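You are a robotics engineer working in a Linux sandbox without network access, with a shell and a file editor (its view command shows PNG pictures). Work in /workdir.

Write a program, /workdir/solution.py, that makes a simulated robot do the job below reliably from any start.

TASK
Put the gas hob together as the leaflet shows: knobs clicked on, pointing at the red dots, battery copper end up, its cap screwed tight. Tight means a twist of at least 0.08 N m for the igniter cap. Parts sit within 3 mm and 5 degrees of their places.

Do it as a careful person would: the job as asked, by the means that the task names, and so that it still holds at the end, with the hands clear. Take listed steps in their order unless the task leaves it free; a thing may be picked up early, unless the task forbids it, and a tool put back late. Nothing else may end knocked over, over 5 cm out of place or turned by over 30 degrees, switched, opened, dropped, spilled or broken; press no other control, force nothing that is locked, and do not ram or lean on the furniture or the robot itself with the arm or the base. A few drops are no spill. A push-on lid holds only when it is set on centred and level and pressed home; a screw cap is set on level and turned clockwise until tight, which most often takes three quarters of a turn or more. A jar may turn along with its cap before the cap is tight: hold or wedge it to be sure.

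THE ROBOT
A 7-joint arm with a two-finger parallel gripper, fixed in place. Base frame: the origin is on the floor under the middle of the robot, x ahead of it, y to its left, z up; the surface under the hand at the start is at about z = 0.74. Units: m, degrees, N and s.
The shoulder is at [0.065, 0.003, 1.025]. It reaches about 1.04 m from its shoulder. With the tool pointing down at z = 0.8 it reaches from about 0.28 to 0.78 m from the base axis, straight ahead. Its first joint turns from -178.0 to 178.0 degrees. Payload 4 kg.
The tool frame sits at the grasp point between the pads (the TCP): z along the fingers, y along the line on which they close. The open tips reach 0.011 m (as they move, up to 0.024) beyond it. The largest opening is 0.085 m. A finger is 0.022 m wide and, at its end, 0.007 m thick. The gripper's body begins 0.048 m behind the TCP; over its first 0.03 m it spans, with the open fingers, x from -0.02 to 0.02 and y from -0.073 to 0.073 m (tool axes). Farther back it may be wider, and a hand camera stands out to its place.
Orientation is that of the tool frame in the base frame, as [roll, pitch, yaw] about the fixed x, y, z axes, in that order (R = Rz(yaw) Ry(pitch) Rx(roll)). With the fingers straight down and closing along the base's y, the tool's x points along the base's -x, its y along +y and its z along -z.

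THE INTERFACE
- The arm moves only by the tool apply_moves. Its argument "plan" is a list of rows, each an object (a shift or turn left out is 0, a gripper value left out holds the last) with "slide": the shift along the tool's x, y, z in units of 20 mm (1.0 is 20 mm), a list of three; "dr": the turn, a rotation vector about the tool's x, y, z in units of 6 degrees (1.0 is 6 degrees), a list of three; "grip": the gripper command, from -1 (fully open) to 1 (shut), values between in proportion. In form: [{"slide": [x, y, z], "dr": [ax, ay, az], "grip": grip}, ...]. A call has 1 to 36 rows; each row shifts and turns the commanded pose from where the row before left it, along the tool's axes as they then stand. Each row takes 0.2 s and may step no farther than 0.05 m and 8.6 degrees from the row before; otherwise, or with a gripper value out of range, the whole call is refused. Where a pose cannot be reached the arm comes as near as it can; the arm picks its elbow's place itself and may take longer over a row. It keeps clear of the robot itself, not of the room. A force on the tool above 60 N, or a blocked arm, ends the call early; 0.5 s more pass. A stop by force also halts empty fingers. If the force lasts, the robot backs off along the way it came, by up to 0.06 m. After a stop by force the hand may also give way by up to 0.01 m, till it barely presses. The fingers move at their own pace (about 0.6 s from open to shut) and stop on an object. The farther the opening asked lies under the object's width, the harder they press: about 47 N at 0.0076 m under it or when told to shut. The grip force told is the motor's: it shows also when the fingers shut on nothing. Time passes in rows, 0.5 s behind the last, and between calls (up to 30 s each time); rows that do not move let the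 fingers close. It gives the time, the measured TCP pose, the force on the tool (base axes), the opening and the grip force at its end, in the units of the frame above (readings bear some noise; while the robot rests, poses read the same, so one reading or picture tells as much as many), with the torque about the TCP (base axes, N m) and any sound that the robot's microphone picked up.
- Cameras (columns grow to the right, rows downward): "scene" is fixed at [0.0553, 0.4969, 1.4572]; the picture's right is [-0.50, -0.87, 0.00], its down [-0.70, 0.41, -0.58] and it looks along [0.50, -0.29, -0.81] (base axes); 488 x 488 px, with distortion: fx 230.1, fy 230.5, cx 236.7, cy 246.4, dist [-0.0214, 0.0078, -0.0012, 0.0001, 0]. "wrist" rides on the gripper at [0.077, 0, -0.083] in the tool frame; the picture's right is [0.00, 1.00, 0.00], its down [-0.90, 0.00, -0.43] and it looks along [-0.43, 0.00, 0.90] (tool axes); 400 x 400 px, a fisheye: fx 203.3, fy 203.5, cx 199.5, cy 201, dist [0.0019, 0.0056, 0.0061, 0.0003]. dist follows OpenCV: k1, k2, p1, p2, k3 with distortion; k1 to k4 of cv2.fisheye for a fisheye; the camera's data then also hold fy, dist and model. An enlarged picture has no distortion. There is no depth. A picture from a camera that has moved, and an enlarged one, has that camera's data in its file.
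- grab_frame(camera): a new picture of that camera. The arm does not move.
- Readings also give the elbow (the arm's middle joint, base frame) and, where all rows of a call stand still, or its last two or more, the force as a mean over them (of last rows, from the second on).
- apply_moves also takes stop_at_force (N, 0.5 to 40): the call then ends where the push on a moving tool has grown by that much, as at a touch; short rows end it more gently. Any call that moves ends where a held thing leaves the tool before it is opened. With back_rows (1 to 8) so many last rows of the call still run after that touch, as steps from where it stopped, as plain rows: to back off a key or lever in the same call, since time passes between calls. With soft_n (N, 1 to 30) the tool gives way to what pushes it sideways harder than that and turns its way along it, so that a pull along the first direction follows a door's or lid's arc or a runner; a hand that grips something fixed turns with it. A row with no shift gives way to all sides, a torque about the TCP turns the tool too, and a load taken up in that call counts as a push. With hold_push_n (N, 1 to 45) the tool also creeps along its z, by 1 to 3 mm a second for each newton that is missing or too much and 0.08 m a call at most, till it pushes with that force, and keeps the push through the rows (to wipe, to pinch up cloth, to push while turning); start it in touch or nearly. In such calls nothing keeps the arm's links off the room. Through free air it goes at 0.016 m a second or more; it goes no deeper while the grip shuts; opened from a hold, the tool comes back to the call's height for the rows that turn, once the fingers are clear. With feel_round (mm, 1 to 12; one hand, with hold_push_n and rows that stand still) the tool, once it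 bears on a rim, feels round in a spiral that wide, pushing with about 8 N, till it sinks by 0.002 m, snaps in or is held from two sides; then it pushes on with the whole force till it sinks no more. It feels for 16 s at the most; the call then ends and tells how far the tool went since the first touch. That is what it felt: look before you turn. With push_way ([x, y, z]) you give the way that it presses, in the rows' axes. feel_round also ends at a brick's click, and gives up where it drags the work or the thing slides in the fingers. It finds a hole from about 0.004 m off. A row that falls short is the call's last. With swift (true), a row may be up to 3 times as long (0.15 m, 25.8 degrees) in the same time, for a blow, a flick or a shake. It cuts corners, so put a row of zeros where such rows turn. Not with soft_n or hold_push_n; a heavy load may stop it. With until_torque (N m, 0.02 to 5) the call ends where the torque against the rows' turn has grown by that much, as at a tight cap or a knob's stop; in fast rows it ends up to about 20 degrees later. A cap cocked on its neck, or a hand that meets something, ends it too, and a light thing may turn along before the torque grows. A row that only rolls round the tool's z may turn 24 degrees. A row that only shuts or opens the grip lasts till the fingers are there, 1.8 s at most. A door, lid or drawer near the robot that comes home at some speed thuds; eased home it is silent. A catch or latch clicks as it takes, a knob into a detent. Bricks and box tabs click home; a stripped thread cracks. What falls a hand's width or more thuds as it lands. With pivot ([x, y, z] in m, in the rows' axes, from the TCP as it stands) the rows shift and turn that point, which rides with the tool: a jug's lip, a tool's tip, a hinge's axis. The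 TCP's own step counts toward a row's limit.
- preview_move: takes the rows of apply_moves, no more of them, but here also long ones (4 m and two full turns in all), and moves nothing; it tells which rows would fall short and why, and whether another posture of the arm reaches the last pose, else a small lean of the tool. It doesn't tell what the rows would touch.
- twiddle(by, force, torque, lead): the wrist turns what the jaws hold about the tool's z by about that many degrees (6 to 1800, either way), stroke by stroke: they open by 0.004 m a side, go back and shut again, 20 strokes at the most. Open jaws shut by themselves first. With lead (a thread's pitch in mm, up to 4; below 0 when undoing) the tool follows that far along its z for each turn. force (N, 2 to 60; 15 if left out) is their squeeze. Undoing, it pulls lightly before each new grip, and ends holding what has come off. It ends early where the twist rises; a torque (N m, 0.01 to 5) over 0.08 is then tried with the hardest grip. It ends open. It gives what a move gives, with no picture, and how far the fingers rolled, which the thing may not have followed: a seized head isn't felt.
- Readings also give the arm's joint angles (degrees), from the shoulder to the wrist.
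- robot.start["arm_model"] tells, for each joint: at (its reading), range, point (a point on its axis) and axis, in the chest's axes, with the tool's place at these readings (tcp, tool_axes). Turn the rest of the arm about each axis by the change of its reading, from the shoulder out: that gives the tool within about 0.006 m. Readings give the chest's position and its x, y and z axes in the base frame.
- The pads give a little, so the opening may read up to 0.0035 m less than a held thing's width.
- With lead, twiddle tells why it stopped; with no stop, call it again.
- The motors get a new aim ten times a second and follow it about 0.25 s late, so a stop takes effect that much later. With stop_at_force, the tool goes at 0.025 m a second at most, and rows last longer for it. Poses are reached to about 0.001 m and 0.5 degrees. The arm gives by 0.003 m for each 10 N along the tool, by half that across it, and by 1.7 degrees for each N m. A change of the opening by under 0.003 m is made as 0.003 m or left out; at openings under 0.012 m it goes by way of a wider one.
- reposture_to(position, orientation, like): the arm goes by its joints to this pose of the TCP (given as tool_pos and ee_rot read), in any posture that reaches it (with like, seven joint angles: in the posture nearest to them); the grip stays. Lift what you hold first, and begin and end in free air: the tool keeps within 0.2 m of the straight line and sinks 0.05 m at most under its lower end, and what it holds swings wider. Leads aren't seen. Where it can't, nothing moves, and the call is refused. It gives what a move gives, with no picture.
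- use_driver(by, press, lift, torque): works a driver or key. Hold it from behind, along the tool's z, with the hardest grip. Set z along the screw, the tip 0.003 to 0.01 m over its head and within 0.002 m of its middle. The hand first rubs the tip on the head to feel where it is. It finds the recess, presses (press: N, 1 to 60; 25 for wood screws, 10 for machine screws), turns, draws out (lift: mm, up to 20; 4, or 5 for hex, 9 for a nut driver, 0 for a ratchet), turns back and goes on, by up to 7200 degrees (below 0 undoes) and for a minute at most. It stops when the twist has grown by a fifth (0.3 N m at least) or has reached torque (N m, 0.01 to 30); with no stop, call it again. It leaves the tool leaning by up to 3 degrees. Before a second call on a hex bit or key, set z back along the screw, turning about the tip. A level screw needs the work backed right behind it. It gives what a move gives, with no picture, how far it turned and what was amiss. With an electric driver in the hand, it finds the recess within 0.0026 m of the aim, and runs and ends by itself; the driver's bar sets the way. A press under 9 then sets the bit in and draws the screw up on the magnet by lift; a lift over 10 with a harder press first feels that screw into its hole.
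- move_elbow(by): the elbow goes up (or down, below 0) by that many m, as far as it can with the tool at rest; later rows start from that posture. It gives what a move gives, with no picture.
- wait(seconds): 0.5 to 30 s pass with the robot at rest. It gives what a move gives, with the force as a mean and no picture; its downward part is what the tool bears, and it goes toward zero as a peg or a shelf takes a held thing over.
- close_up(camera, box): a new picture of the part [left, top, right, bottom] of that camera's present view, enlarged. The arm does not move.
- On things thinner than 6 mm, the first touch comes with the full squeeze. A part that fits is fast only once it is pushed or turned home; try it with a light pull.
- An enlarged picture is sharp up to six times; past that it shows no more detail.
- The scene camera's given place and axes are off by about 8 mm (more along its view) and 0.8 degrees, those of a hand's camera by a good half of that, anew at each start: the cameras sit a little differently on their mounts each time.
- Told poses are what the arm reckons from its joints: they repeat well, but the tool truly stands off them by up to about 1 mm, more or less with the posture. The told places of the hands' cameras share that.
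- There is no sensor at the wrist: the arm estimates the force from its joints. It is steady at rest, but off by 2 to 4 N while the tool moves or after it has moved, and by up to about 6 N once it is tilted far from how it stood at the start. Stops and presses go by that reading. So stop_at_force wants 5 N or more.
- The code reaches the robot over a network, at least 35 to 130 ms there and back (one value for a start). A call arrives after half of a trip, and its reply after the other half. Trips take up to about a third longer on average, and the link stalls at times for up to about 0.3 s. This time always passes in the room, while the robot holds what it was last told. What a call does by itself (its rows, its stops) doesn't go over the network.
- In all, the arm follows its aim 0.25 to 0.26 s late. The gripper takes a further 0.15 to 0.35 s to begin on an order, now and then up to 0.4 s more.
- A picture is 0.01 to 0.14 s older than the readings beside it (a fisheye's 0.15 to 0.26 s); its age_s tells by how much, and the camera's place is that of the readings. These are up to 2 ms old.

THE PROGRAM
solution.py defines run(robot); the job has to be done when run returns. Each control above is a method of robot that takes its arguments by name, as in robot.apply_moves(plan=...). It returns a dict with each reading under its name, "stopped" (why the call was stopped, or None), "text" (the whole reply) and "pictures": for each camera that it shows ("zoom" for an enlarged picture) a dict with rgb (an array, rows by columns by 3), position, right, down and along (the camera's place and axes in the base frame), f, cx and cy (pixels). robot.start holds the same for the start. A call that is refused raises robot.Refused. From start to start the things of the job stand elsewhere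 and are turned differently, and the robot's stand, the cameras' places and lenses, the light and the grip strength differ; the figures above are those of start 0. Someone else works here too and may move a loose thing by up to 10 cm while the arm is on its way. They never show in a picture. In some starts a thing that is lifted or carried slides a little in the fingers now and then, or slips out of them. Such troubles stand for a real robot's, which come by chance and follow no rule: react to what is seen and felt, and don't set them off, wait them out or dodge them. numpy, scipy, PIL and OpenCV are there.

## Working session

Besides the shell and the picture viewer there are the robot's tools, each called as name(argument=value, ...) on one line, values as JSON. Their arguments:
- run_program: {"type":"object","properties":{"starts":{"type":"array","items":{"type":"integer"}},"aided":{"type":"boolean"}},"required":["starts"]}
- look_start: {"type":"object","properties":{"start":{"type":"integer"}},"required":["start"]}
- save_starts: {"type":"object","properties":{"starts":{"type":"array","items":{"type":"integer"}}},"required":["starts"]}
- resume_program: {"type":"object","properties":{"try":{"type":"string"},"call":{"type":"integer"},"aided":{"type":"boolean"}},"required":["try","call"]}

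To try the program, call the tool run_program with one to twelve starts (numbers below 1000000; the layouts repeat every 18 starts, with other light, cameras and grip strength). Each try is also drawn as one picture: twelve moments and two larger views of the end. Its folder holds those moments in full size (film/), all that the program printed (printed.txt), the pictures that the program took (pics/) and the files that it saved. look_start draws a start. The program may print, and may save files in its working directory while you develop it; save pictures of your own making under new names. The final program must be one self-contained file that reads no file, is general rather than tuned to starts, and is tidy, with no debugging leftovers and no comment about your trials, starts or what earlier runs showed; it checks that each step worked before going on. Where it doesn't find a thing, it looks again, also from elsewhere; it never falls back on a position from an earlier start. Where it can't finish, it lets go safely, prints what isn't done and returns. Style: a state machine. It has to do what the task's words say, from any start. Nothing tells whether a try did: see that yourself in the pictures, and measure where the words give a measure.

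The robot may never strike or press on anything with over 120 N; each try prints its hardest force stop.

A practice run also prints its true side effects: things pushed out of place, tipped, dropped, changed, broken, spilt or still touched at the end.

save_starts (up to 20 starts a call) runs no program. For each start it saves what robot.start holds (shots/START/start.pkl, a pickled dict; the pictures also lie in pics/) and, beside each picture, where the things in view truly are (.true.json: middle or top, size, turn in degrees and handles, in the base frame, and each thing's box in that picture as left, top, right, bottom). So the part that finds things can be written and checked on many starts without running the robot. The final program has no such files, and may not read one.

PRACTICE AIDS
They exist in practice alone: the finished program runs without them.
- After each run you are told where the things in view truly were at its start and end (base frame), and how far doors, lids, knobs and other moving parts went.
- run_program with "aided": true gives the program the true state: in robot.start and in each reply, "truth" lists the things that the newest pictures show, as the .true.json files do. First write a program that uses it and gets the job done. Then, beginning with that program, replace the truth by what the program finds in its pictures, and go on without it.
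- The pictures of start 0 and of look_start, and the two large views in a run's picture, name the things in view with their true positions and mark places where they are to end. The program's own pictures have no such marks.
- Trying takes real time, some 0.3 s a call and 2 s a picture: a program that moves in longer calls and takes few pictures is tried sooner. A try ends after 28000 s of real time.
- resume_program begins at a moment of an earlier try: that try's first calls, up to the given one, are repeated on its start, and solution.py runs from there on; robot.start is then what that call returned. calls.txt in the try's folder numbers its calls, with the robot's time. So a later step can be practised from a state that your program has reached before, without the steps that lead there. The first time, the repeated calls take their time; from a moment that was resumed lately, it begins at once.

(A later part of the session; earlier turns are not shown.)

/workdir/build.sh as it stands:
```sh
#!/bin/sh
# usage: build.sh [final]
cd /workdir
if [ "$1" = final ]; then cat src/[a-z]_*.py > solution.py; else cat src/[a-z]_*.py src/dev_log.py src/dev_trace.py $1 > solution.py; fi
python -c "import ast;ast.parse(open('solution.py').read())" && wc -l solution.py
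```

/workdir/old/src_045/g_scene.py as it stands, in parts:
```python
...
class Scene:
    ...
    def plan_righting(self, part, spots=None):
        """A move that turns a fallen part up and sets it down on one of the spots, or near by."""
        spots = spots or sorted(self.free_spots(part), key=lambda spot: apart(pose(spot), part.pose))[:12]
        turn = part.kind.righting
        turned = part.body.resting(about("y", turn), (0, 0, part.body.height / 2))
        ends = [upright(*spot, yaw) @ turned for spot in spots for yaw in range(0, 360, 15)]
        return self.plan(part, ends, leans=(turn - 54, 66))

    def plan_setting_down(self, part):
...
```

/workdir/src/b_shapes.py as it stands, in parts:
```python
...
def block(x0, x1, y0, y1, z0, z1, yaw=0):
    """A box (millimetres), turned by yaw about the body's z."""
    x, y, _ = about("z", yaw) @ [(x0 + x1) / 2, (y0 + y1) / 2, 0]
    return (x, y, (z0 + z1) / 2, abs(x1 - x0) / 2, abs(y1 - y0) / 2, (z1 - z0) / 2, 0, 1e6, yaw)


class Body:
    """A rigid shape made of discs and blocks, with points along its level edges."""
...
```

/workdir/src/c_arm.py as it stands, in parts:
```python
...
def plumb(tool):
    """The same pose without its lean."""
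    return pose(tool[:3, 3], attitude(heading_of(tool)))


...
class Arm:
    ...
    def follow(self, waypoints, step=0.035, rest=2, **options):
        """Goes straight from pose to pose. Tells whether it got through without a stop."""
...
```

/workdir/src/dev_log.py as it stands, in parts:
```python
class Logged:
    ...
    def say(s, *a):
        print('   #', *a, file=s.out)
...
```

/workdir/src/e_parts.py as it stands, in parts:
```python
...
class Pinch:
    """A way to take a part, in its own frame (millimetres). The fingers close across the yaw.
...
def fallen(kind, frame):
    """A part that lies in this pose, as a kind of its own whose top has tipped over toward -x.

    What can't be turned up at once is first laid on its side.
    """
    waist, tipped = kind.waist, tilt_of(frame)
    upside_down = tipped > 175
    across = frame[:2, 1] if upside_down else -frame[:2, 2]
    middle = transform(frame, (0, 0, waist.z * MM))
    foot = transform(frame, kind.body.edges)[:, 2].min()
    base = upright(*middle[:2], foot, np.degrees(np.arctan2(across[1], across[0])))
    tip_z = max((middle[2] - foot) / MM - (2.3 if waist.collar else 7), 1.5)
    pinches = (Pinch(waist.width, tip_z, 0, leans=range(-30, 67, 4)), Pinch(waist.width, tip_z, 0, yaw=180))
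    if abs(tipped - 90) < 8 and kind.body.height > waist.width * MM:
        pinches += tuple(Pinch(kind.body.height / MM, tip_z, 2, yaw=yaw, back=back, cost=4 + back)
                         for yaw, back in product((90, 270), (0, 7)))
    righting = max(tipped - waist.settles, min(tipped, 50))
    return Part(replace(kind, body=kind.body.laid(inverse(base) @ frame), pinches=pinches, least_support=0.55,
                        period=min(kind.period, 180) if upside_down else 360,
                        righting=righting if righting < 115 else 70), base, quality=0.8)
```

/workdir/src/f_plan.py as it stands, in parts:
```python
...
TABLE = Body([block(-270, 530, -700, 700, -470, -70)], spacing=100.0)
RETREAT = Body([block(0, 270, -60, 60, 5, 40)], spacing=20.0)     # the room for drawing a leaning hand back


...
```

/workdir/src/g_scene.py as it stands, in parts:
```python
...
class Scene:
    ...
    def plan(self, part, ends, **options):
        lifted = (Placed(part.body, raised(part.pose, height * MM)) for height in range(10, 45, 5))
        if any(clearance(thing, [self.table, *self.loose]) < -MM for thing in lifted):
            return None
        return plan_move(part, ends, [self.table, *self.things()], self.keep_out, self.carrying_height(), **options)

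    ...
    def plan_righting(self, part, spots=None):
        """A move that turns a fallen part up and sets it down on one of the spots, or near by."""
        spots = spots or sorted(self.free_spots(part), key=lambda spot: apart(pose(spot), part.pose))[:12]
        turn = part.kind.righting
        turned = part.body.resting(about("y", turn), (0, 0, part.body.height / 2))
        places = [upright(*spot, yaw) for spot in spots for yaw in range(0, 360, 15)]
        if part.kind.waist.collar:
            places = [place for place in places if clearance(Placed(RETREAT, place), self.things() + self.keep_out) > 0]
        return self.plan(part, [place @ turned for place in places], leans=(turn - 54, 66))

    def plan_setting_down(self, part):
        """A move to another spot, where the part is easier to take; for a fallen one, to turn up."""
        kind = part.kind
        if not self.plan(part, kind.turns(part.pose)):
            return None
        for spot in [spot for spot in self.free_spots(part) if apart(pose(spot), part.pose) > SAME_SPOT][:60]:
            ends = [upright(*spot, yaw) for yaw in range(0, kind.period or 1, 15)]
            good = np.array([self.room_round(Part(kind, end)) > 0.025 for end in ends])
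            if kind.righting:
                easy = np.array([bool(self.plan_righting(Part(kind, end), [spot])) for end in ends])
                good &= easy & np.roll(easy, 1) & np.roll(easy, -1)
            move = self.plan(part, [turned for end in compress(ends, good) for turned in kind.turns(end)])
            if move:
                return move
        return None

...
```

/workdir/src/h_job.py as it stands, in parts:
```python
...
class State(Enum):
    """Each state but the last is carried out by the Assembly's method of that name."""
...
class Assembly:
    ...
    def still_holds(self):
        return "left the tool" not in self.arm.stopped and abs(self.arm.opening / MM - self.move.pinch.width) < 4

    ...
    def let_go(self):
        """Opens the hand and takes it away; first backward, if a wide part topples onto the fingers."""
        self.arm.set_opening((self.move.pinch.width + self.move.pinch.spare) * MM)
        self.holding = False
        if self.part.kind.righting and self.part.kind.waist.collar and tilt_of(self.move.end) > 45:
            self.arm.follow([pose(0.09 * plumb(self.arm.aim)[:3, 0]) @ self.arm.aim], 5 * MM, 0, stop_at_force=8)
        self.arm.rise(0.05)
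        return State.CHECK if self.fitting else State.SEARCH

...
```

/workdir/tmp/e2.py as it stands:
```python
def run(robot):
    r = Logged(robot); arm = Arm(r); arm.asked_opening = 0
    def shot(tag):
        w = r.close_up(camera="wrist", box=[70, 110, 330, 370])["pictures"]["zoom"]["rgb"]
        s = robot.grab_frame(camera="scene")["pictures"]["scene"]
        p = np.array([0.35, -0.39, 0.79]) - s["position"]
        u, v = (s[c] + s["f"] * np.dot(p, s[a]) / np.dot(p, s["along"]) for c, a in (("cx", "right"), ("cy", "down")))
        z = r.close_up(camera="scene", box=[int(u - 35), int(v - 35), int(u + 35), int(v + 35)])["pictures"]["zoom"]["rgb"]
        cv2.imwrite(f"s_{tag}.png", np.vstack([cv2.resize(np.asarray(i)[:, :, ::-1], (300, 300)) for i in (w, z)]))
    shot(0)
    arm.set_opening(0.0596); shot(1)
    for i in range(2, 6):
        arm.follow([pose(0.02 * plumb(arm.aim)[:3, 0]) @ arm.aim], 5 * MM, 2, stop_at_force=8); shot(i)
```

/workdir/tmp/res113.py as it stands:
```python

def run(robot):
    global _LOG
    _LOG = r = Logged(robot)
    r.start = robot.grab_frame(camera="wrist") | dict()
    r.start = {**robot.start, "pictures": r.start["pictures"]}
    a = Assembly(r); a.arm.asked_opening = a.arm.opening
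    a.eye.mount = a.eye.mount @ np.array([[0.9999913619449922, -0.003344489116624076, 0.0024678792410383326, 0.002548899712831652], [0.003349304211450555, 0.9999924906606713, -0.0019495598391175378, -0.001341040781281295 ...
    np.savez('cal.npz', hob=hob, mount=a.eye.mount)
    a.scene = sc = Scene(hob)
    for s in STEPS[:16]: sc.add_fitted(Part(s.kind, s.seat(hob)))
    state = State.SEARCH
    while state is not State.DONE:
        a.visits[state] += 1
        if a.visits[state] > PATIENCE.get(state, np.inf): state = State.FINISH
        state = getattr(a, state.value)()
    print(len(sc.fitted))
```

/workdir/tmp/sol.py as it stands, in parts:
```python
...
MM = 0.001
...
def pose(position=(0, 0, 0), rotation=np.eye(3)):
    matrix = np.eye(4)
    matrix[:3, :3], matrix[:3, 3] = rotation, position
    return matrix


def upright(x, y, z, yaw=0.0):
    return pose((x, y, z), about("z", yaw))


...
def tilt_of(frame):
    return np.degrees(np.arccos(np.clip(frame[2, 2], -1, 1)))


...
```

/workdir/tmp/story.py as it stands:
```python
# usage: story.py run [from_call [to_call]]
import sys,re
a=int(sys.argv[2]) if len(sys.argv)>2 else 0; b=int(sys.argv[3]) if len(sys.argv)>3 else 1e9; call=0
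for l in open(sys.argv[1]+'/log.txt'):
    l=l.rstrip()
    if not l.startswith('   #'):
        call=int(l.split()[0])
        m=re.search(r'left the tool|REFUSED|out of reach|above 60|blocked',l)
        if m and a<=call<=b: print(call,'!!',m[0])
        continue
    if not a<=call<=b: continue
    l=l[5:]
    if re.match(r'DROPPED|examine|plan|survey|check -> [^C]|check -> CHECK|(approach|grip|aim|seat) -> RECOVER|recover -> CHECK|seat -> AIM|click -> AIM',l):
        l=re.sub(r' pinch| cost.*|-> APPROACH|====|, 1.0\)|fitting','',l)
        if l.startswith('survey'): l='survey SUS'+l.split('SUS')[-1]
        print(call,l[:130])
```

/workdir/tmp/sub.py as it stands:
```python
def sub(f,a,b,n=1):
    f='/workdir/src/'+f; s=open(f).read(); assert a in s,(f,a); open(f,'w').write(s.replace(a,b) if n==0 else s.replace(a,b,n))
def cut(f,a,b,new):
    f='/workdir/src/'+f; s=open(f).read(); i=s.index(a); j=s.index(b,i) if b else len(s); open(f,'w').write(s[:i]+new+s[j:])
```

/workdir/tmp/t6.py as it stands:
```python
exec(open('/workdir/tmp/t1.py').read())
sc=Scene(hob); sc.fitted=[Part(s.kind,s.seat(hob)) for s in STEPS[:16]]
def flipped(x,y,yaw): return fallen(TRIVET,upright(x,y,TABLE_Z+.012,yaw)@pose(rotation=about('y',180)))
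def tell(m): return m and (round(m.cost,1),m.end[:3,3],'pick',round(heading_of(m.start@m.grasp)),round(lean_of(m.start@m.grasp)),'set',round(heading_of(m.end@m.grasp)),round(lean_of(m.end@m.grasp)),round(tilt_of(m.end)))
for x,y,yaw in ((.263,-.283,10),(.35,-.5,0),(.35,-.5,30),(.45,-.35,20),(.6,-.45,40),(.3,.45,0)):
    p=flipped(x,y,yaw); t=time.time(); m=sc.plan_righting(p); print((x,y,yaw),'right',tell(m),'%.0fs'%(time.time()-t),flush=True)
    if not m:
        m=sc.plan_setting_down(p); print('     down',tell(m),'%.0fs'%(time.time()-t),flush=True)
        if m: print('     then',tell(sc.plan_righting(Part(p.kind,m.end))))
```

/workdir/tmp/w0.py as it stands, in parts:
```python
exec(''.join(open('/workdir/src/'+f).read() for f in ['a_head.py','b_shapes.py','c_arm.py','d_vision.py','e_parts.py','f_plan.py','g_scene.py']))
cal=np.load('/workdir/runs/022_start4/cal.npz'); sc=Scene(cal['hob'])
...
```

View /workdir/tmp/m.png

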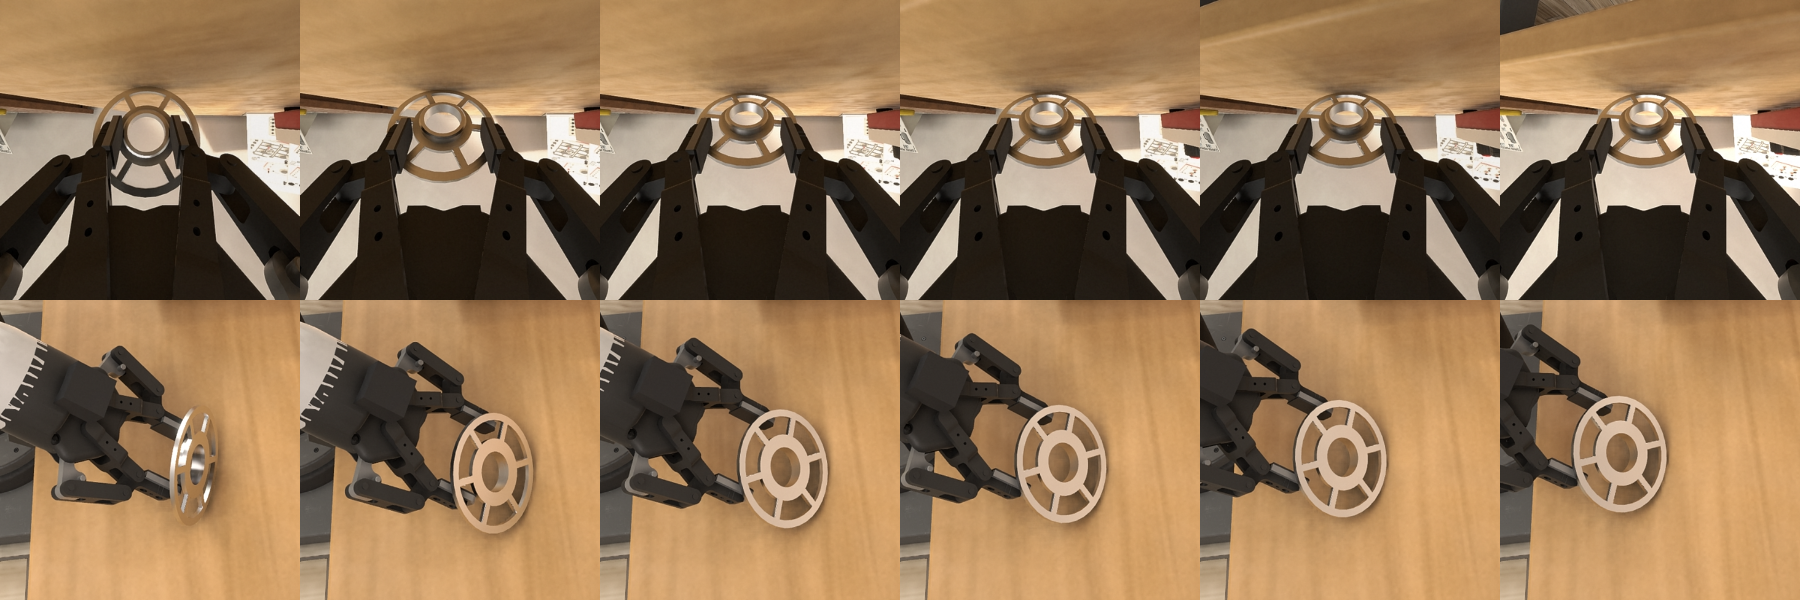

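```bash
cd /workdir && cat > tmp/ed.py <<'EOF'
exec(open('/workdir/tmp/sub.py').read())
sub('f_plan.py','''RETREAT = Body([block(0, 270, -60, 60, 5, 40)], spacing=20.0)     # the room for drawing a leaning hand back
''','')
cut('g_scene.py','''        places = [upright(*spot, yaw) for spot in spots''','''
    def plan_setting_down''','''        ends = [upright(*spot, yaw) @ turned for spot in spots for yaw in range(0, 360, 15)]
        return self.plan(part, ends, leans=(turn - 54, 66))
''')
sub('h_job.py','''        """Opens the hand and takes it away; first backward, if a wide part topples onto the fingers."""''','''        """Opens the hand and lifts it. From under a wide part that topples, it first draws back and straightens."""''')
sub('h_job.py','''            self.arm.follow([pose(0.09 * plumb(self.arm.aim)[:3, 0]) @ self.arm.aim], 5 * MM, 0, stop_at_force=8)
''','''            self.arm.follow([plumb(self.arm.aim) @ pose((0.09, 0, 0))], 5 * MM, 0, stop_at_force=8)
''')
EOF
python tmp/ed.py; diff src/g_scene.py old/src_045/g_scene.py; sed -i 's/^    for i in range(2, 6):/    a0 = arm.aim; a1 = plumb(a0) @ pose((0.09, 0, 0))\n    for i in range(2, 6):/; s/arm.follow(\[pose(0.02 .* @ arm.aim\], 5/arm.follow([between(a0, a1, (i - 1) \/ 4)], 5/' tmp/e2.py; tail -5 tmp/e2.py; ./build.sh tmp/e2.py
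```

```text
    shot(0)
    arm.set_opening(0.0596); shot(1)
    a0 = arm.aim; a1 = plumb(a0) @ pose((0.09, 0, 0))
    for i in range(2, 6):
        arm.follow([between(a0, a1, (i - 1) / 4)], 5 * MM, 2, stop_at_force=8); shot(i)
1697 solution.py
```

resume_program(try="047_start113", call=365)

```text
start 113: the program ran to its end; ended at 1028 s after 23 calls; force stops 0; side effects: none; picture: runs/049_start113/film.png
truly, at the start (base frame, m): large burner crown middle [0.371, 0.39, 0.749], turned 176.0 degrees; large burner cap middle [0.404, -0.385, 0.747], turned -133.0 degrees; medium burner crown middle [0.286, 0.345, 0.749], turned 54.0 degrees; medium burner cap middle [0.405, -0.263, 0.747], turned -110.0 degrees; small burner crown middle [0.291, 0.251, 0.749], turned 19.0 degrees; small burner cap middle [0.301, -0.296, 0.747], turned -29.0 degrees; medium burner crown middle [0.28, 0.102, 0.749], turned 120.0 degrees; medium burner cap middle [0.304, -0.38, 0.747], turned 111.0 degrees; pan grate middle [0.613, 0.463, 0.761], turned -80.0 degrees; pan grate middle [0.637, -0.367, 0.761], turned -90.0 degrees; coffee pot trivet middle [0.344, -0.539, 0.746], turned 118.0 degrees; igniter battery middle [0.5, -0.515, 0.765], turned -106.0 degrees; hob knob middle [0.318, 0.496, 0.751], turned 8.0 degrees; hob knob middle [0.333, 0.555, 0.751], turned 43.0 degrees; hob knob middle [0.419, 0.647, 0.751], turned -134.0 degrees; igniter cap middle [0.583, -0.518, 0.757], turned 141.0 degrees
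truly, at the end (base frame, m): large burner cap middle [0.428, 0.195, 0.832], turned -57.0 degrees; medium burner cap middle [0.574, 0.195, 0.832], turned -34.0 degrees; small burner cap middle [0.427, -0.005, 0.832], turned 13.0 degrees; medium burner cap middle [0.574, -0.006, 0.832], turned 171.0 degrees; pan grate middle [0.501, 0.195, 0.831], turned -90.0 degrees; pan grate middle [0.501, -0.004, 0.831], turned -90.0 degrees; coffee pot trivet middle [0.37, -0.409, 0.746], turned 37.0 degrees; hob knob middle [0.561, -0.155, 0.824], turned -90.0 degrees; hob knob middle [0.5, -0.155, 0.824], turned -90.0 degrees; hob knob middle [0.439, -0.155, 0.824], turned -90.0 degrees; hob knob middle [0.378, -0.155, 0.824], turned -90.0 degrees; igniter cap middle [0.622, -0.155, 0.828], turned 112.0 degrees
```

```bash
cd /workdir && python -c "
import cv2,numpy as np
cv2.imwrite('tmp/m.png',np.hstack([cv2.imread(f'runs/049_start113/s_{i}.png') for i in range(6)]))"; grep apply runs/049_start113/log.txt | cut -c1-220
```

```text
3 apply plan=3 t1018.9 [353.3, -393.3, 791.8] [-176.9, 54.0, 163.6] F [-2.4, 1.5, 1.0] M [-0.01, 0.01, 0.09] w 60.0 g 0.0 q [-52, 58, 37, 133, -119, 82, -12]  
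6 apply plan=7 stop_at_force=8 t1021.0 [332.4, -386.6, 791.7] [-177.7, 40.6, 162.9] F [-1.4, 1.0, -0.2] M [0.01, -0.12, 0.06] w 60.0 g 0.1 q [-45, 49, 43, 131, -110, 65, -24]  
9 apply plan=7 stop_at_force=8 t1023.2 [310.8, -379.4, 792.3] [-178.9, 26.8, 162.1] F [-0.3, 0.3, 0.1] M [0.09, -0.07, 0.04] w 60.0 g 0.1 q [-37, 44, 47, 126, -93, 51, -45]  
12 apply plan=7 stop_at_force=8 t1025.3 [290.5, -371.5, 792.1] [-179.3, 13.5, 161.5] F [0.5, 0.3, -0.1] M [-0.08, -0.12, 0.07] w 60.0 g 0.0 q [-29, 44, 53, 120, -72, 47, -69]  
15 apply plan=7 stop_at_force=8 t1027.5 [268.4, -364.2, 791.4] [-179.9, 0.2, 161.0] F [0.4, -0.6, 0.2] M [0.16, -0.1, 0.14] w 60.0 g 0.0 q [-22, 50, 60, 112, -56, 53, -87]  
```

View /workdir/tmp/m.png

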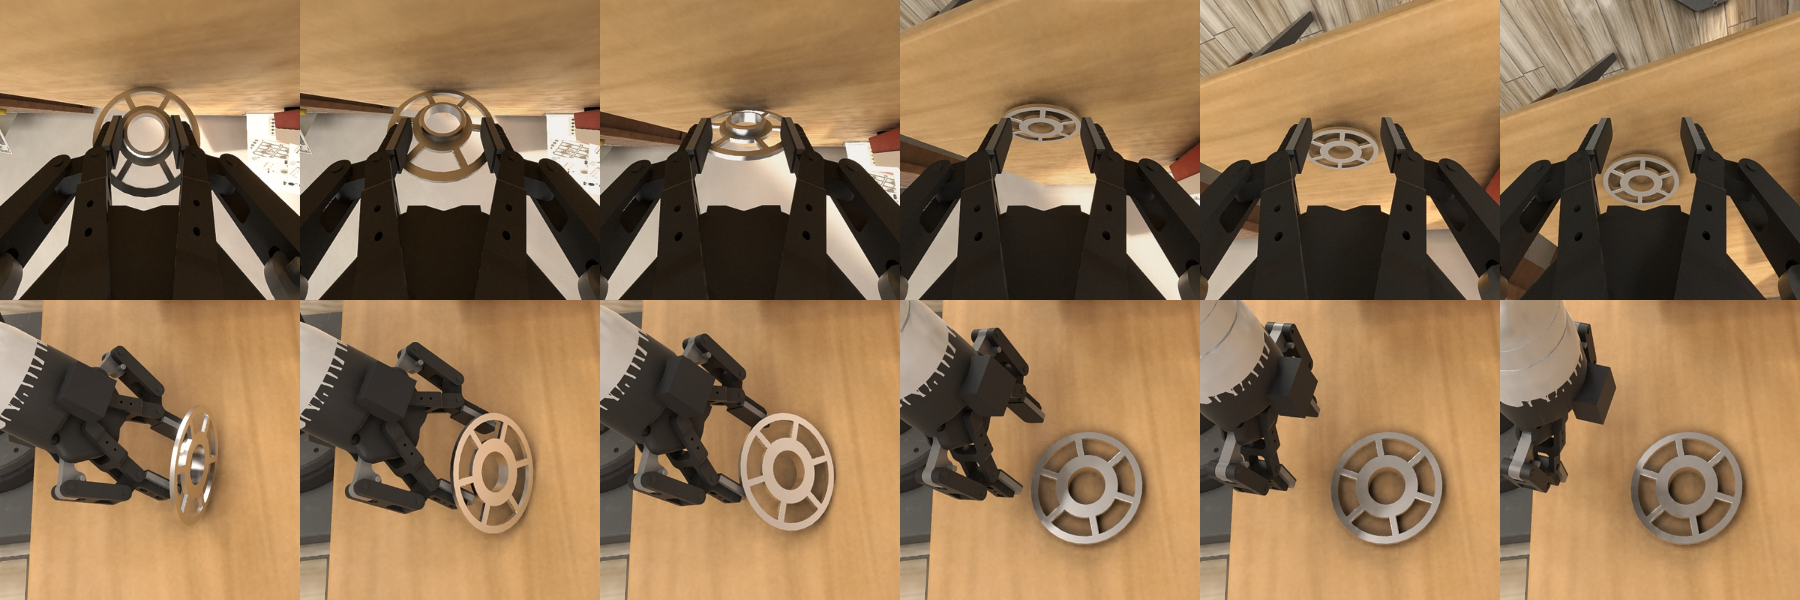

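```bash
cd /workdir; grep -A7 "lean 50" runs/047_start113/log.txt | grep -E "^[0-9]+ apply|approach fit" | grep -v "plan=1[0-9] t" | cut -c1-200; grep -E "^(18[4-6]|19[89]|25[34]|26[89]) " runs/047_start113/log.txt | cut -c1-260
```

```text
   # approach fit s0.76 v0.93 d [-0.1, -1.0, 0.0] r [0.0, 0.0, 0.5]
27 apply plan=16 stop_at_force=6 t994.6 [430.9, -404.9, 768.3] [179.9, -50.1, 16.0] F [0.1, 2.0, 0.6] M [-0.26, 0.02, -0.13] w 60.0 g 0.0 q [-92, 63, -31, 96, -43, 35, 130]  
28 apply plan=3 t996.1 [430.7, -404.5, 768.8] [180.0, -50.1, 16.0] F [0.0, 1.7, -0.2] M [-0.26, -0.11, -0.09] w 42.9 g 37.6 q [-92, 63, -31, 96, -43, 35, 130]  
51 apply plan=32 t1087.7 [375.8, -353.6, 827.4] [-179.7, -50.0, -148.4] F [-0.5, -1.7, -0.6] M [0.06, -0.12, 0.11] w 60.0 g 0.0 q [2, 66, 51, 82, -1, 68, -112]  
   # approach fit s0.78 v0.92 d [-0.0, 0.7, 0.0] r [0.0, 0.0, 0.0]
53 apply plan=16 stop_at_force=6 t1091.5 [376.0, -352.4, 768.5] [-179.8, -50.0, -148.4] F [-0.5, -0.8, 0.1] M [0.1, -0.35, 0.26] w 60.0 g 0.0 q [1, 72, 49, 81, -4, 65, -115]  
54 apply plan=3 t1093.6 [376.2, -352.4, 769.0] [-179.8, -50.0, -148.4] F [-0.7, -0.7, 0.1] M [0.04, -0.35, 0.16] w 42.9 g 38.1 q [1, 72, 49, 81, -3, 65, -115]  
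   # approach fit s0.76 v0.92 d [0.9, -1.7, 0.0] r [0.0, 0.0, -0.0]
94 apply plan=16 stop_at_force=6 t1235.5 [346.6, -469.9, 768.7] [-179.8, -49.8, 59.6] F [0.3, 1.3, 0.5] M [-0.1, 0.12, 0.0] w 59.5 g 0.1 q [-82, 80, -21, 37, -15, 99, 133]  
95 apply plan=3 t1237.6 [346.4, -470.1, 769.2] [-179.9, -49.8, 59.6] F [0.5, 0.9, 0.4] M [-0.06, 0.13, -0.01] w 42.9 g 37.0 q [-82, 80, -21, 37, -15, 99, 133]  
116 apply plan=31 t1330.0 [369.9, -369.6, 827.3] [-179.9, -50.1, -146.9] F [0.3, -2.1, 0.1] M [0.24, -0.4, 0.08] w 60.0 g 0.1 q [1, 67, 53, 83, -1, 66, -110]  
   # approach fit s0.75 v0.93 d [0.3, 1.2, 0.0] r [0.0, 0.0, 0.1]
118 apply plan=16 stop_at_force=6 t1333.9 [370.0, -368.7, 768.8] [-179.9, -50.1, -146.9] F [-0.1, -1.5, 0.1] M [0.29, -0.35, 0.16] w 60.0 g 0.1 q [1, 72, 51, 82, -4, 62, -112]  
119 apply plan=3 t1336.0 [370.1, -368.5, 768.9] [-180.0, -50.1, -146.5] F [-0.2, -0.9, -0.4] M [0.12, -0.17, 0.2] w 42.9 g 37.1 q [1, 72, 51, 82, -4, 62, -112]  
   # approach fit s0.77 v0.92 d [-0.5, -0.7, 0.0] r [0.0, 0.0, -0.8]
159 apply plan=16 stop_at_force=6 t1479.7 [429.7, -404.1, 768.9] [179.9, -50.0, 14.4] F [-1.3, 1.0, -0.9] M [-0.14, -0.31, 0.01] w 60.0 g 0.1 q [-93, 63, -32, 98, -45, 33, 131]  
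160 apply plan=3 t1481.7 [429.6, -403.7, 768.8] [180.0, -50.0, 14.3] F [-1.4, 1.2, -0.8] M [-0.13, -0.32, -0.06] w 42.9 g 36.9 q [-93, 63, -32, 98, -45, 33, 131]  
181 apply plan=34 t1572.1 [378.3, -350.5, 827.2] [-179.9, -50.0, -152.1] F [-0.6, -1.2, 0.8] M [0.27, -0.52, 0.13] w 60.0 g 0.0 q [0, 67, 51, 78, -2, 73, -114]  
   # approach fit s0.77 v0.93 d [0.4, 1.3, 0.0] r [0.0, 0.0, -0.0]
183 apply plan=16 stop_at_force=6 t1576.0 [379.0, -349.6, 768.1] [-179.9, -50.0, -152.1] F [0.2, -1.9, -0.2] M [0.14, -0.3, 0.1] w 60.0 g 0.1 q [0, 73, 49, 78, -5, 69, -117]  
184 apply plan=3 t1578.2 [379.1, -349.6, 768.6] [-179.9, -50.0, -152.1] F [0.2, -2.1, -0.2] M [0.18, -0.31, 0.04] w 42.9 g 37.5 q [0, 73, 49, 77, -5, 69, -117]  
196 apply plan=34 t1622.1 [376.6, -350.5, 828.1] [-179.7, -49.7, -156.5] F [-1.0, -2.5, -0.5] M [0.29, -0.25, 0.04] w 59.5 g 0.1 q [-2, 67, 50, 75, -2, 77, -116]  
   # approach fit s0.75 v0.92 d [0.6, 1.3, 0.0] r [0.0, 0.0, 0.1]
198 apply plan=16 stop_at_force=6 t1626.0 [377.2, -349.9, 768.9] [179.9, -50.2, -156.2] F [-0.5, -1.7, -0.1] M [0.14, -0.34, 0.05] w 59.5 g 0.1 q [-3, 73, 48, 74, -5, 74, -119]  
199 apply plan=3 t1628.3 [377.8, -349.6, 775.5] [-180.0, -50.5, -156.4] F [-1.0, -2.3, 0.1] M [0.3, -0.56, -0.04] w 0.0 g 30.0 q [-3, 73, 48, 74, -5, 74, -119] stopped in row 3: the held thing left th
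210 apply plan=34 t1675.0 [376.1, -365.5, 827.1] [179.6, -50.0, -156.0] F [-2.0, -0.8, -0.1] M [0.19, -0.52, 0.1] w 60.0 g 0.0 q [-3, 69, 52, 73, -4, 78, -114]  
   # approach fit s0.75 v0.94 d [0.4, 1.1, 0.0] r [0.0, 0.0, -0.0]
212 apply plan=16 stop_at_force=6 t1678.8 [377.0, -364.6, 768.3] [179.6, -50.0, -156.0] F [-0.1, -2.0, -0.4] M [0.12, -0.33, 0.07] w 60.0 g 0.0 q [-4, 74, 50, 72, -6, 74, -117]  
213 apply plan=3 t1680.9 [377.5, -364.1, 768.6] [-179.8, -50.1, -156.5] F [-0.9, -1.6, -0.2] M [0.2, -0.47, 0.17] w 42.9 g 37.9 q [-4, 74, 50, 72, -6, 74, -117]  
   # approach fit s0.74 v0.93 d [0.6, -1.7, 0.0] r [0.0, 0.0, -0.0]
253 apply plan=16 stop_at_force=6 t1822.0 [347.0, -470.0, 768.7] [179.7, -50.1, 60.5] F [-1.3, 0.4, 1.1] M [-0.11, -0.13, -0.16] w 60.0 g 0.1 q [-81, 81, -21, 36, -15, 100, 134]  
254 apply plan=3 t1824.1 [348.0, -471.6, 775.6] [179.8, -50.2, 60.4] F [-1.8, 0.9, 1.9] M [-0.13, -0.21, -0.43] w 0.0 g 30.9 q [-81, 81, -21, 35, -15, 101, 133] stopped in row 3: the held thing left t
   # approach fit s0.77 v0.93 d [0.7, -0.7, 0.0] r [0.0, 0.0, -0.4]
267 apply plan=16 stop_at_force=6 t1869.1 [365.1, -472.9, 768.3] [-179.8, -49.9, 60.1] F [-1.2, 0.8, 0.7] M [-0.14, -0.16, -0.19] w 60.5 g 0.1 q [-80, 82, -21, 32, -15, 101, 132]  
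268 apply plan=3 t1870.9 [364.8, -474.2, 770.7] [179.8, -49.8, 60.0] F [-1.9, 0.6, 4.2] M [-0.14, -0.14, -0.28] w 41.3 g 35.4 q [-80, 82, -21, 33, -15, 101, 132]  
   # approach fit s0.75 v0.94 d [0.5, -1.1, 0.0] r [0.0, 0.0, -0.4]
282 apply plan=3 t1914.2 [367.4, -469.9, 827.6] [179.8, -49.9, 59.9] F [-0.9, 1.4, 0.6] M [-0.11, -0.2, -0.39] w 60.5 g 0.0 q [-80, 76, -22, 36, -16, 103, 129]  
283 apply plan=8 t1916.3 [366.8, -470.3, 909.9] [179.8, -49.9, 59.9] F [-1.2, 0.4, 0.4] M [0.01, -0.11, -0.56] w 60.5 g 0.1 q [-80, 71, -23, 33, -18, 109, 124]  
284 apply plan=26 t1922.1 [420.4, -0.5, 1080.5] [-179.7, -4.1, 0.0] F [-0.6, -0.8, 0.3] M [-0.01, -0.46, 0.12] w 60.5 g 0.0 q [-17, 5, -18, 96, 1, 76, -1]  
184 apply plan=3 t1578.2 [379.1, -349.6, 768.6] [-179.9, -50.0, -152.1] F [0.2, -2.1, -0.2] M [0.18, -0.31, 0.04] w 42.9 g 37.5 q [0, 73, 49, 77, -5, 69, -117]  
185 apply plan=7 t1579.8 [379.0, -349.7, 868.6] [-179.7, -49.7, -152.1] F [0.0, -1.5, -0.5] M [0.17, -0.26, -0.03] w 20.8 g 3.3 q [1, 63, 53, 78, 0, 76, -112] stopped in row 6: the held thing left the tool; the commande 
186 apply plan=3 t1581.5 [378.9, -349.9, 868.5] [-179.7, -49.7, -152.1] F [0.2, -1.6, -0.6] M [0.21, -0.22, 0.01] w 59.5 g 0.0 q [1, 63, 53, 78, 0, 76, -112]  
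198 apply plan=16 stop_at_force=6 t1626.0 [377.2, -349.9, 768.9] [179.9, -50.2, -156.2] F [-0.5, -1.7, -0.1] M [0.14, -0.34, 0.05] w 59.5 g 0.1 q [-3, 73, 48, 74, -5, 74, -119]  
199 apply plan=3 t1628.3 [377.8, -349.6, 775.5] [-180.0, -50.5, -156.4] F [-1.0, -2.3, 0.1] M [0.3, -0.56, -0.04] w 0.0 g 30.0 q [-3, 73, 48, 74, -5, 74, -119] stopped in row 3: the held thing left the tool; the commande 
253 apply plan=16 stop_at_force=6 t1822.0 [347.0, -470.0, 768.7] [179.7, -50.1, 60.5] F [-1.3, 0.4, 1.1] M [-0.11, -0.13, -0.16] w 60.0 g 0.1 q [-81, 81, -21, 36, -15, 100, 134]  
254 apply plan=3 t1824.1 [348.0, -471.6, 775.6] [179.8, -50.2, 60.4] F [-1.8, 0.9, 1.9] M [-0.13, -0.21, -0.43] w 0.0 g 30.9 q [-81, 81, -21, 35, -15, 101, 133] stopped in row 3: the held thing left the tool; the commande 
268 apply plan=3 t1870.9 [364.8, -474.2, 770.7] [179.8, -49.8, 60.0] F [-1.9, 0.6, 4.2] M [-0.14, -0.14, -0.28] w 41.3 g 35.4 q [-80, 82, -21, 33, -15, 101, 132]  
269 apply plan=7 t1871.8 [364.6, -472.8, 799.4] [-179.6, -50.2, 59.5] F [-0.8, 0.8, 0.2] M [-0.01, -0.05, -0.26] w 0.0 g 19.8 q [-80, 79, -22, 33, -16, 102, 130] stopped in row 2: the held thing left the tool; the commande 
```

```bash
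cd /workdir && cat > tmp/ed.py <<'EOF'
exec(open('/workdir/tmp/sub.py').read())
cut('e_parts.py','''    tip_z = max((middle[2] - foot) / MM - (2.3''','''    if abs(tipped - 90) < 8''','''    depth, spare = (3.3, 8) if waist.collar else (7, 16)
    tip_z = max((middle[2] - foot) / MM - depth, 1.5)
    pinches = (Pinch(waist.width, tip_z, 0, spare, leans=range(-30, 67, 4)), Pinch(waist.width, tip_z, 0, spare, 180))
''')
sub('h_job.py','pose((0.09, 0, 0))','pose((0.08, 0, 0))')
EOF
python tmp/ed.py && timeout 300 python tmp/t6.py && python - <<'EOF'
s=open('/workdir/tmp/res113.py').read()
s=s.replace("def run(robot):",'''_N = [0]
_carry0 = Assembly.carry
def carry(self):
    # dev: the first three leaned collar grips are lifted, turned a little and put back, to sample the grip
    if self.part.kind.righting and tilt_of(self.move.end) > 45 and _N[0] < 4:
        _N[0] += 1
        ok = self.arm.follow(self.move.way[:12], 0.02)
        _LOG.say('DROPPED-not: GRIPTEST', ok, self.still_holds(), round(self.arm.opening * 1000, 1))
        self.visits.clear()
        return State.RECOVER
    return _carry0(self)
Assembly.carry = carry
def run(robot):''')
open('/workdir/tmp/res113b.py','w').write(s)
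EOF
./build.sh tmp/res113b.py
```

```text
(0.263, -0.283, 10) right None 0s
     down (np.float64(3.1), array([ 0.4403, -0.4009,  0.74  ]), 'pick', -80, 0, 'set', -45, 0, 0) 3s
     then (np.float64(16.4), array([ 0.3859, -0.4025,  0.7897]), 'pick', 15, 50, 'set', 165, -54, 104)
(0.35, -0.5, 0) right (np.float64(15.8), array([ 0.3805, -0.4668,  0.7897]), 'pick', -150, 50, 'set', 90, -54, 104) 0s
(0.35, -0.5, 30) right (np.float64(16.2), array([ 0.3805, -0.4668,  0.7897]), 'pick', -120, 50, 'set', 90, -54, 104) 0s
(0.45, -0.35, 20) right (np.float64(16.1), array([ 0.4459, -0.3109,  0.7897]), 'pick', 50, 50, 'set', 180, -54, 104) 0s
(0.6, -0.45, 40) right (np.float64(15.5), array([ 0.5361, -0.3707,  0.7897]), 'pick', 10, 50, 'set', 180, -54, 104) 0s
(0.3, 0.45, 0) right (np.float64(16.2), array([0.3241, 0.4104, 0.7897]), 'pick', -30, 50, 'set', -165, -54, 104) 1s
1713 solution.py
```

resume_program(try="046_start113", call=329)

```text
start 113: the program ran to its end; ended at 1102 s after 64 calls; force stops 0; side effects: none; picture: runs/050_start113/film.png
truly, at the start (base frame, m): large burner crown middle [0.371, 0.39, 0.749], turned 176.0 degrees; large burner cap middle [0.404, -0.385, 0.747], turned -133.0 degrees; medium burner crown middle [0.286, 0.345, 0.749], turned 54.0 degrees; medium burner cap middle [0.405, -0.263, 0.747], turned -110.0 degrees; small burner crown middle [0.291, 0.251, 0.749], turned 19.0 degrees; small burner cap middle [0.301, -0.296, 0.747], turned -29.0 degrees; medium burner crown middle [0.28, 0.102, 0.749], turned 120.0 degrees; medium burner cap middle [0.304, -0.38, 0.747], turned 111.0 degrees; pan grate middle [0.613, 0.463, 0.761], turned -80.0 degrees; pan grate middle [0.637, -0.367, 0.761], turned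 -90.0 degrees; coffee pot trivet middle [0.344, -0.539, 0.746], turned 118.0 degrees; igniter battery middle [0.5, -0.515, 0.765], turned -106.0 degrees; hob knob middle [0.318, 0.496, 0.751], turned 8.0 degrees; hob knob middle [0.333, 0.555, 0.751], turned 43.0 degrees; hob knob middle [0.419, 0.647, 0.751], turned -134.0 degrees; igniter cap middle [0.583, -0.518, 0.757], turned 141.0 degrees
truly, at the end (base frame, m): large burner crown middle [0.427, 0.195, 0.821], turned 146.0 degrees; large burner cap middle [0.428, 0.195, 0.832], turned -57.0 degrees; medium burner cap middle [0.574, 0.195, 0.832], turned -34.0 degrees; small burner crown middle [0.426, -0.005, 0.821], turned 8.0 degrees; small burner cap middle [0.427, -0.005, 0.832], turned 13.0 degrees; medium burner crown middle [0.574, 0.195, 0.821], turned 134.0 degrees; medium burner cap middle [0.574, -0.006, 0.832], turned 171.0 degrees; pan grate middle [0.501, 0.195, 0.831], turned -90.0 degrees; pan grate middle [0.501, -0.004, 0.831], turned -90.0 degrees; coffee pot trivet middle [0.427, -0.005, 0.85], turned 29.0 degrees; hob knob middle [0.561, -0.155, 0.824], turned -90.0 degrees; hob knob middle [0.5, -0.155, 0.824], turned -90.0 degrees; hob knob middle [0.439, -0.155, 0.824], turned -90.0 degrees; hob knob middle [0.378, -0.155, 0.824], turned -90.0 degrees; igniter cap middle [0.622, -0.155, 0.828], turned 112.0 degrees; table gas hob middle [0.511, 0.052, 0.783], turned -90.0 degrees
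The trivet has slipped out of the fingers.
The trivet has slipped out of the fingers.
17
```

```bash
cd /workdir; python tmp/story.py runs/050_start113 | cut -c1-150 | head -40; grep -B2 "grip -> " runs/050_start113/log.txt | grep apply | cut -c1-130
```

```text
7 examine -> PLAN 17.0s ('trivet', 104, 180, 0.263, -0.282, 0.74, 0.8)
7 plan  2.6s  trivet/103 at [0.263, -0.282, 0.74]  False w43.6 yaw180 lean 0
13 !! left the tool
22 examine -> PLAN 16.8s ('trivet', 104, 180, 0.427, -0.386, 0.74, 0.8)
22 plan  0.3s  trivet/103 at [0.427, -0.386, 0.74]  False w43.6 yaw0 lean 50
27 DROPPED-not: GRIPTEST True True 42.9
38 examine -> PLAN 16.8s ('trivet', 104, 180, 0.427, -0.386, 0.74, 0.8)
38 plan  0.3s  trivet/103 at [0.427, -0.386, 0.74]  False w43.6 yaw0 lean 50
43 !! left the tool
43 DROPPED-not: GRIPTEST False False 32.0
49 plan  0.3s  trivet at [0.434, -0.477, 0.74]  True w56 yaw0 lean 0
10 apply plan=16 stop_at_force=6 t946.2 [273.4, -287.6, 766.0] [-179.9, 0.0, -27.6] F [0.6, 0.0, 0.6] M [-0.08, -0.05, 0.13] w 52.
11 apply plan=3 t948.3 [273.5, -287.5, 766.2] [-180.0, 0.0, -27.6] F [0.8, -0.1, 0.5] M [-0.09, -0.06, 0.14] w 42.9 g 37.8 q [-54,
25 apply plan=16 stop_at_force=6 t995.6 [436.6, -383.2, 767.8] [179.9, -50.0, -164.6] F [-0.3, -1.3, -0.4] M [0.03, -0.42, 0.03] w
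26 apply plan=3 t997.7 [436.8, -383.0, 767.8] [-180.0, -50.0, -164.7] F [-0.2, -1.2, -0.3] M [0.01, -0.41, -0.02] w 42.9 g 37.8 q 
41 apply plan=16 stop_at_force=6 t1061.2 [437.3, -381.3, 768.5] [179.8, -50.1, -164.4] F [-0.8, -1.9, 0.9] M [0.31, -0.42, 0.08] w
42 apply plan=3 t1062.8 [437.4, -381.1, 768.8] [179.9, -50.2, -164.5] F [-1.0, -1.2, 0.8] M [0.28, -0.39, 0.06] w 42.9 g 37.6 q [-
52 apply plan=17 stop_at_force=6 t1083.8 [433.9, -476.7, 762.3] [179.8, -0.2, -55.7] F [0.5, -0.1, 2.3] M [0.01, -0.15, 0.07] w 63
53 apply plan=3 t1085.6 [433.5, -476.5, 762.2] [180.0, 0.1, -56.3] F [-0.3, -0.6, 1.9] M [0.0, -0.18, 0.02] w 56.0 g 35.7 q [-48, 
```

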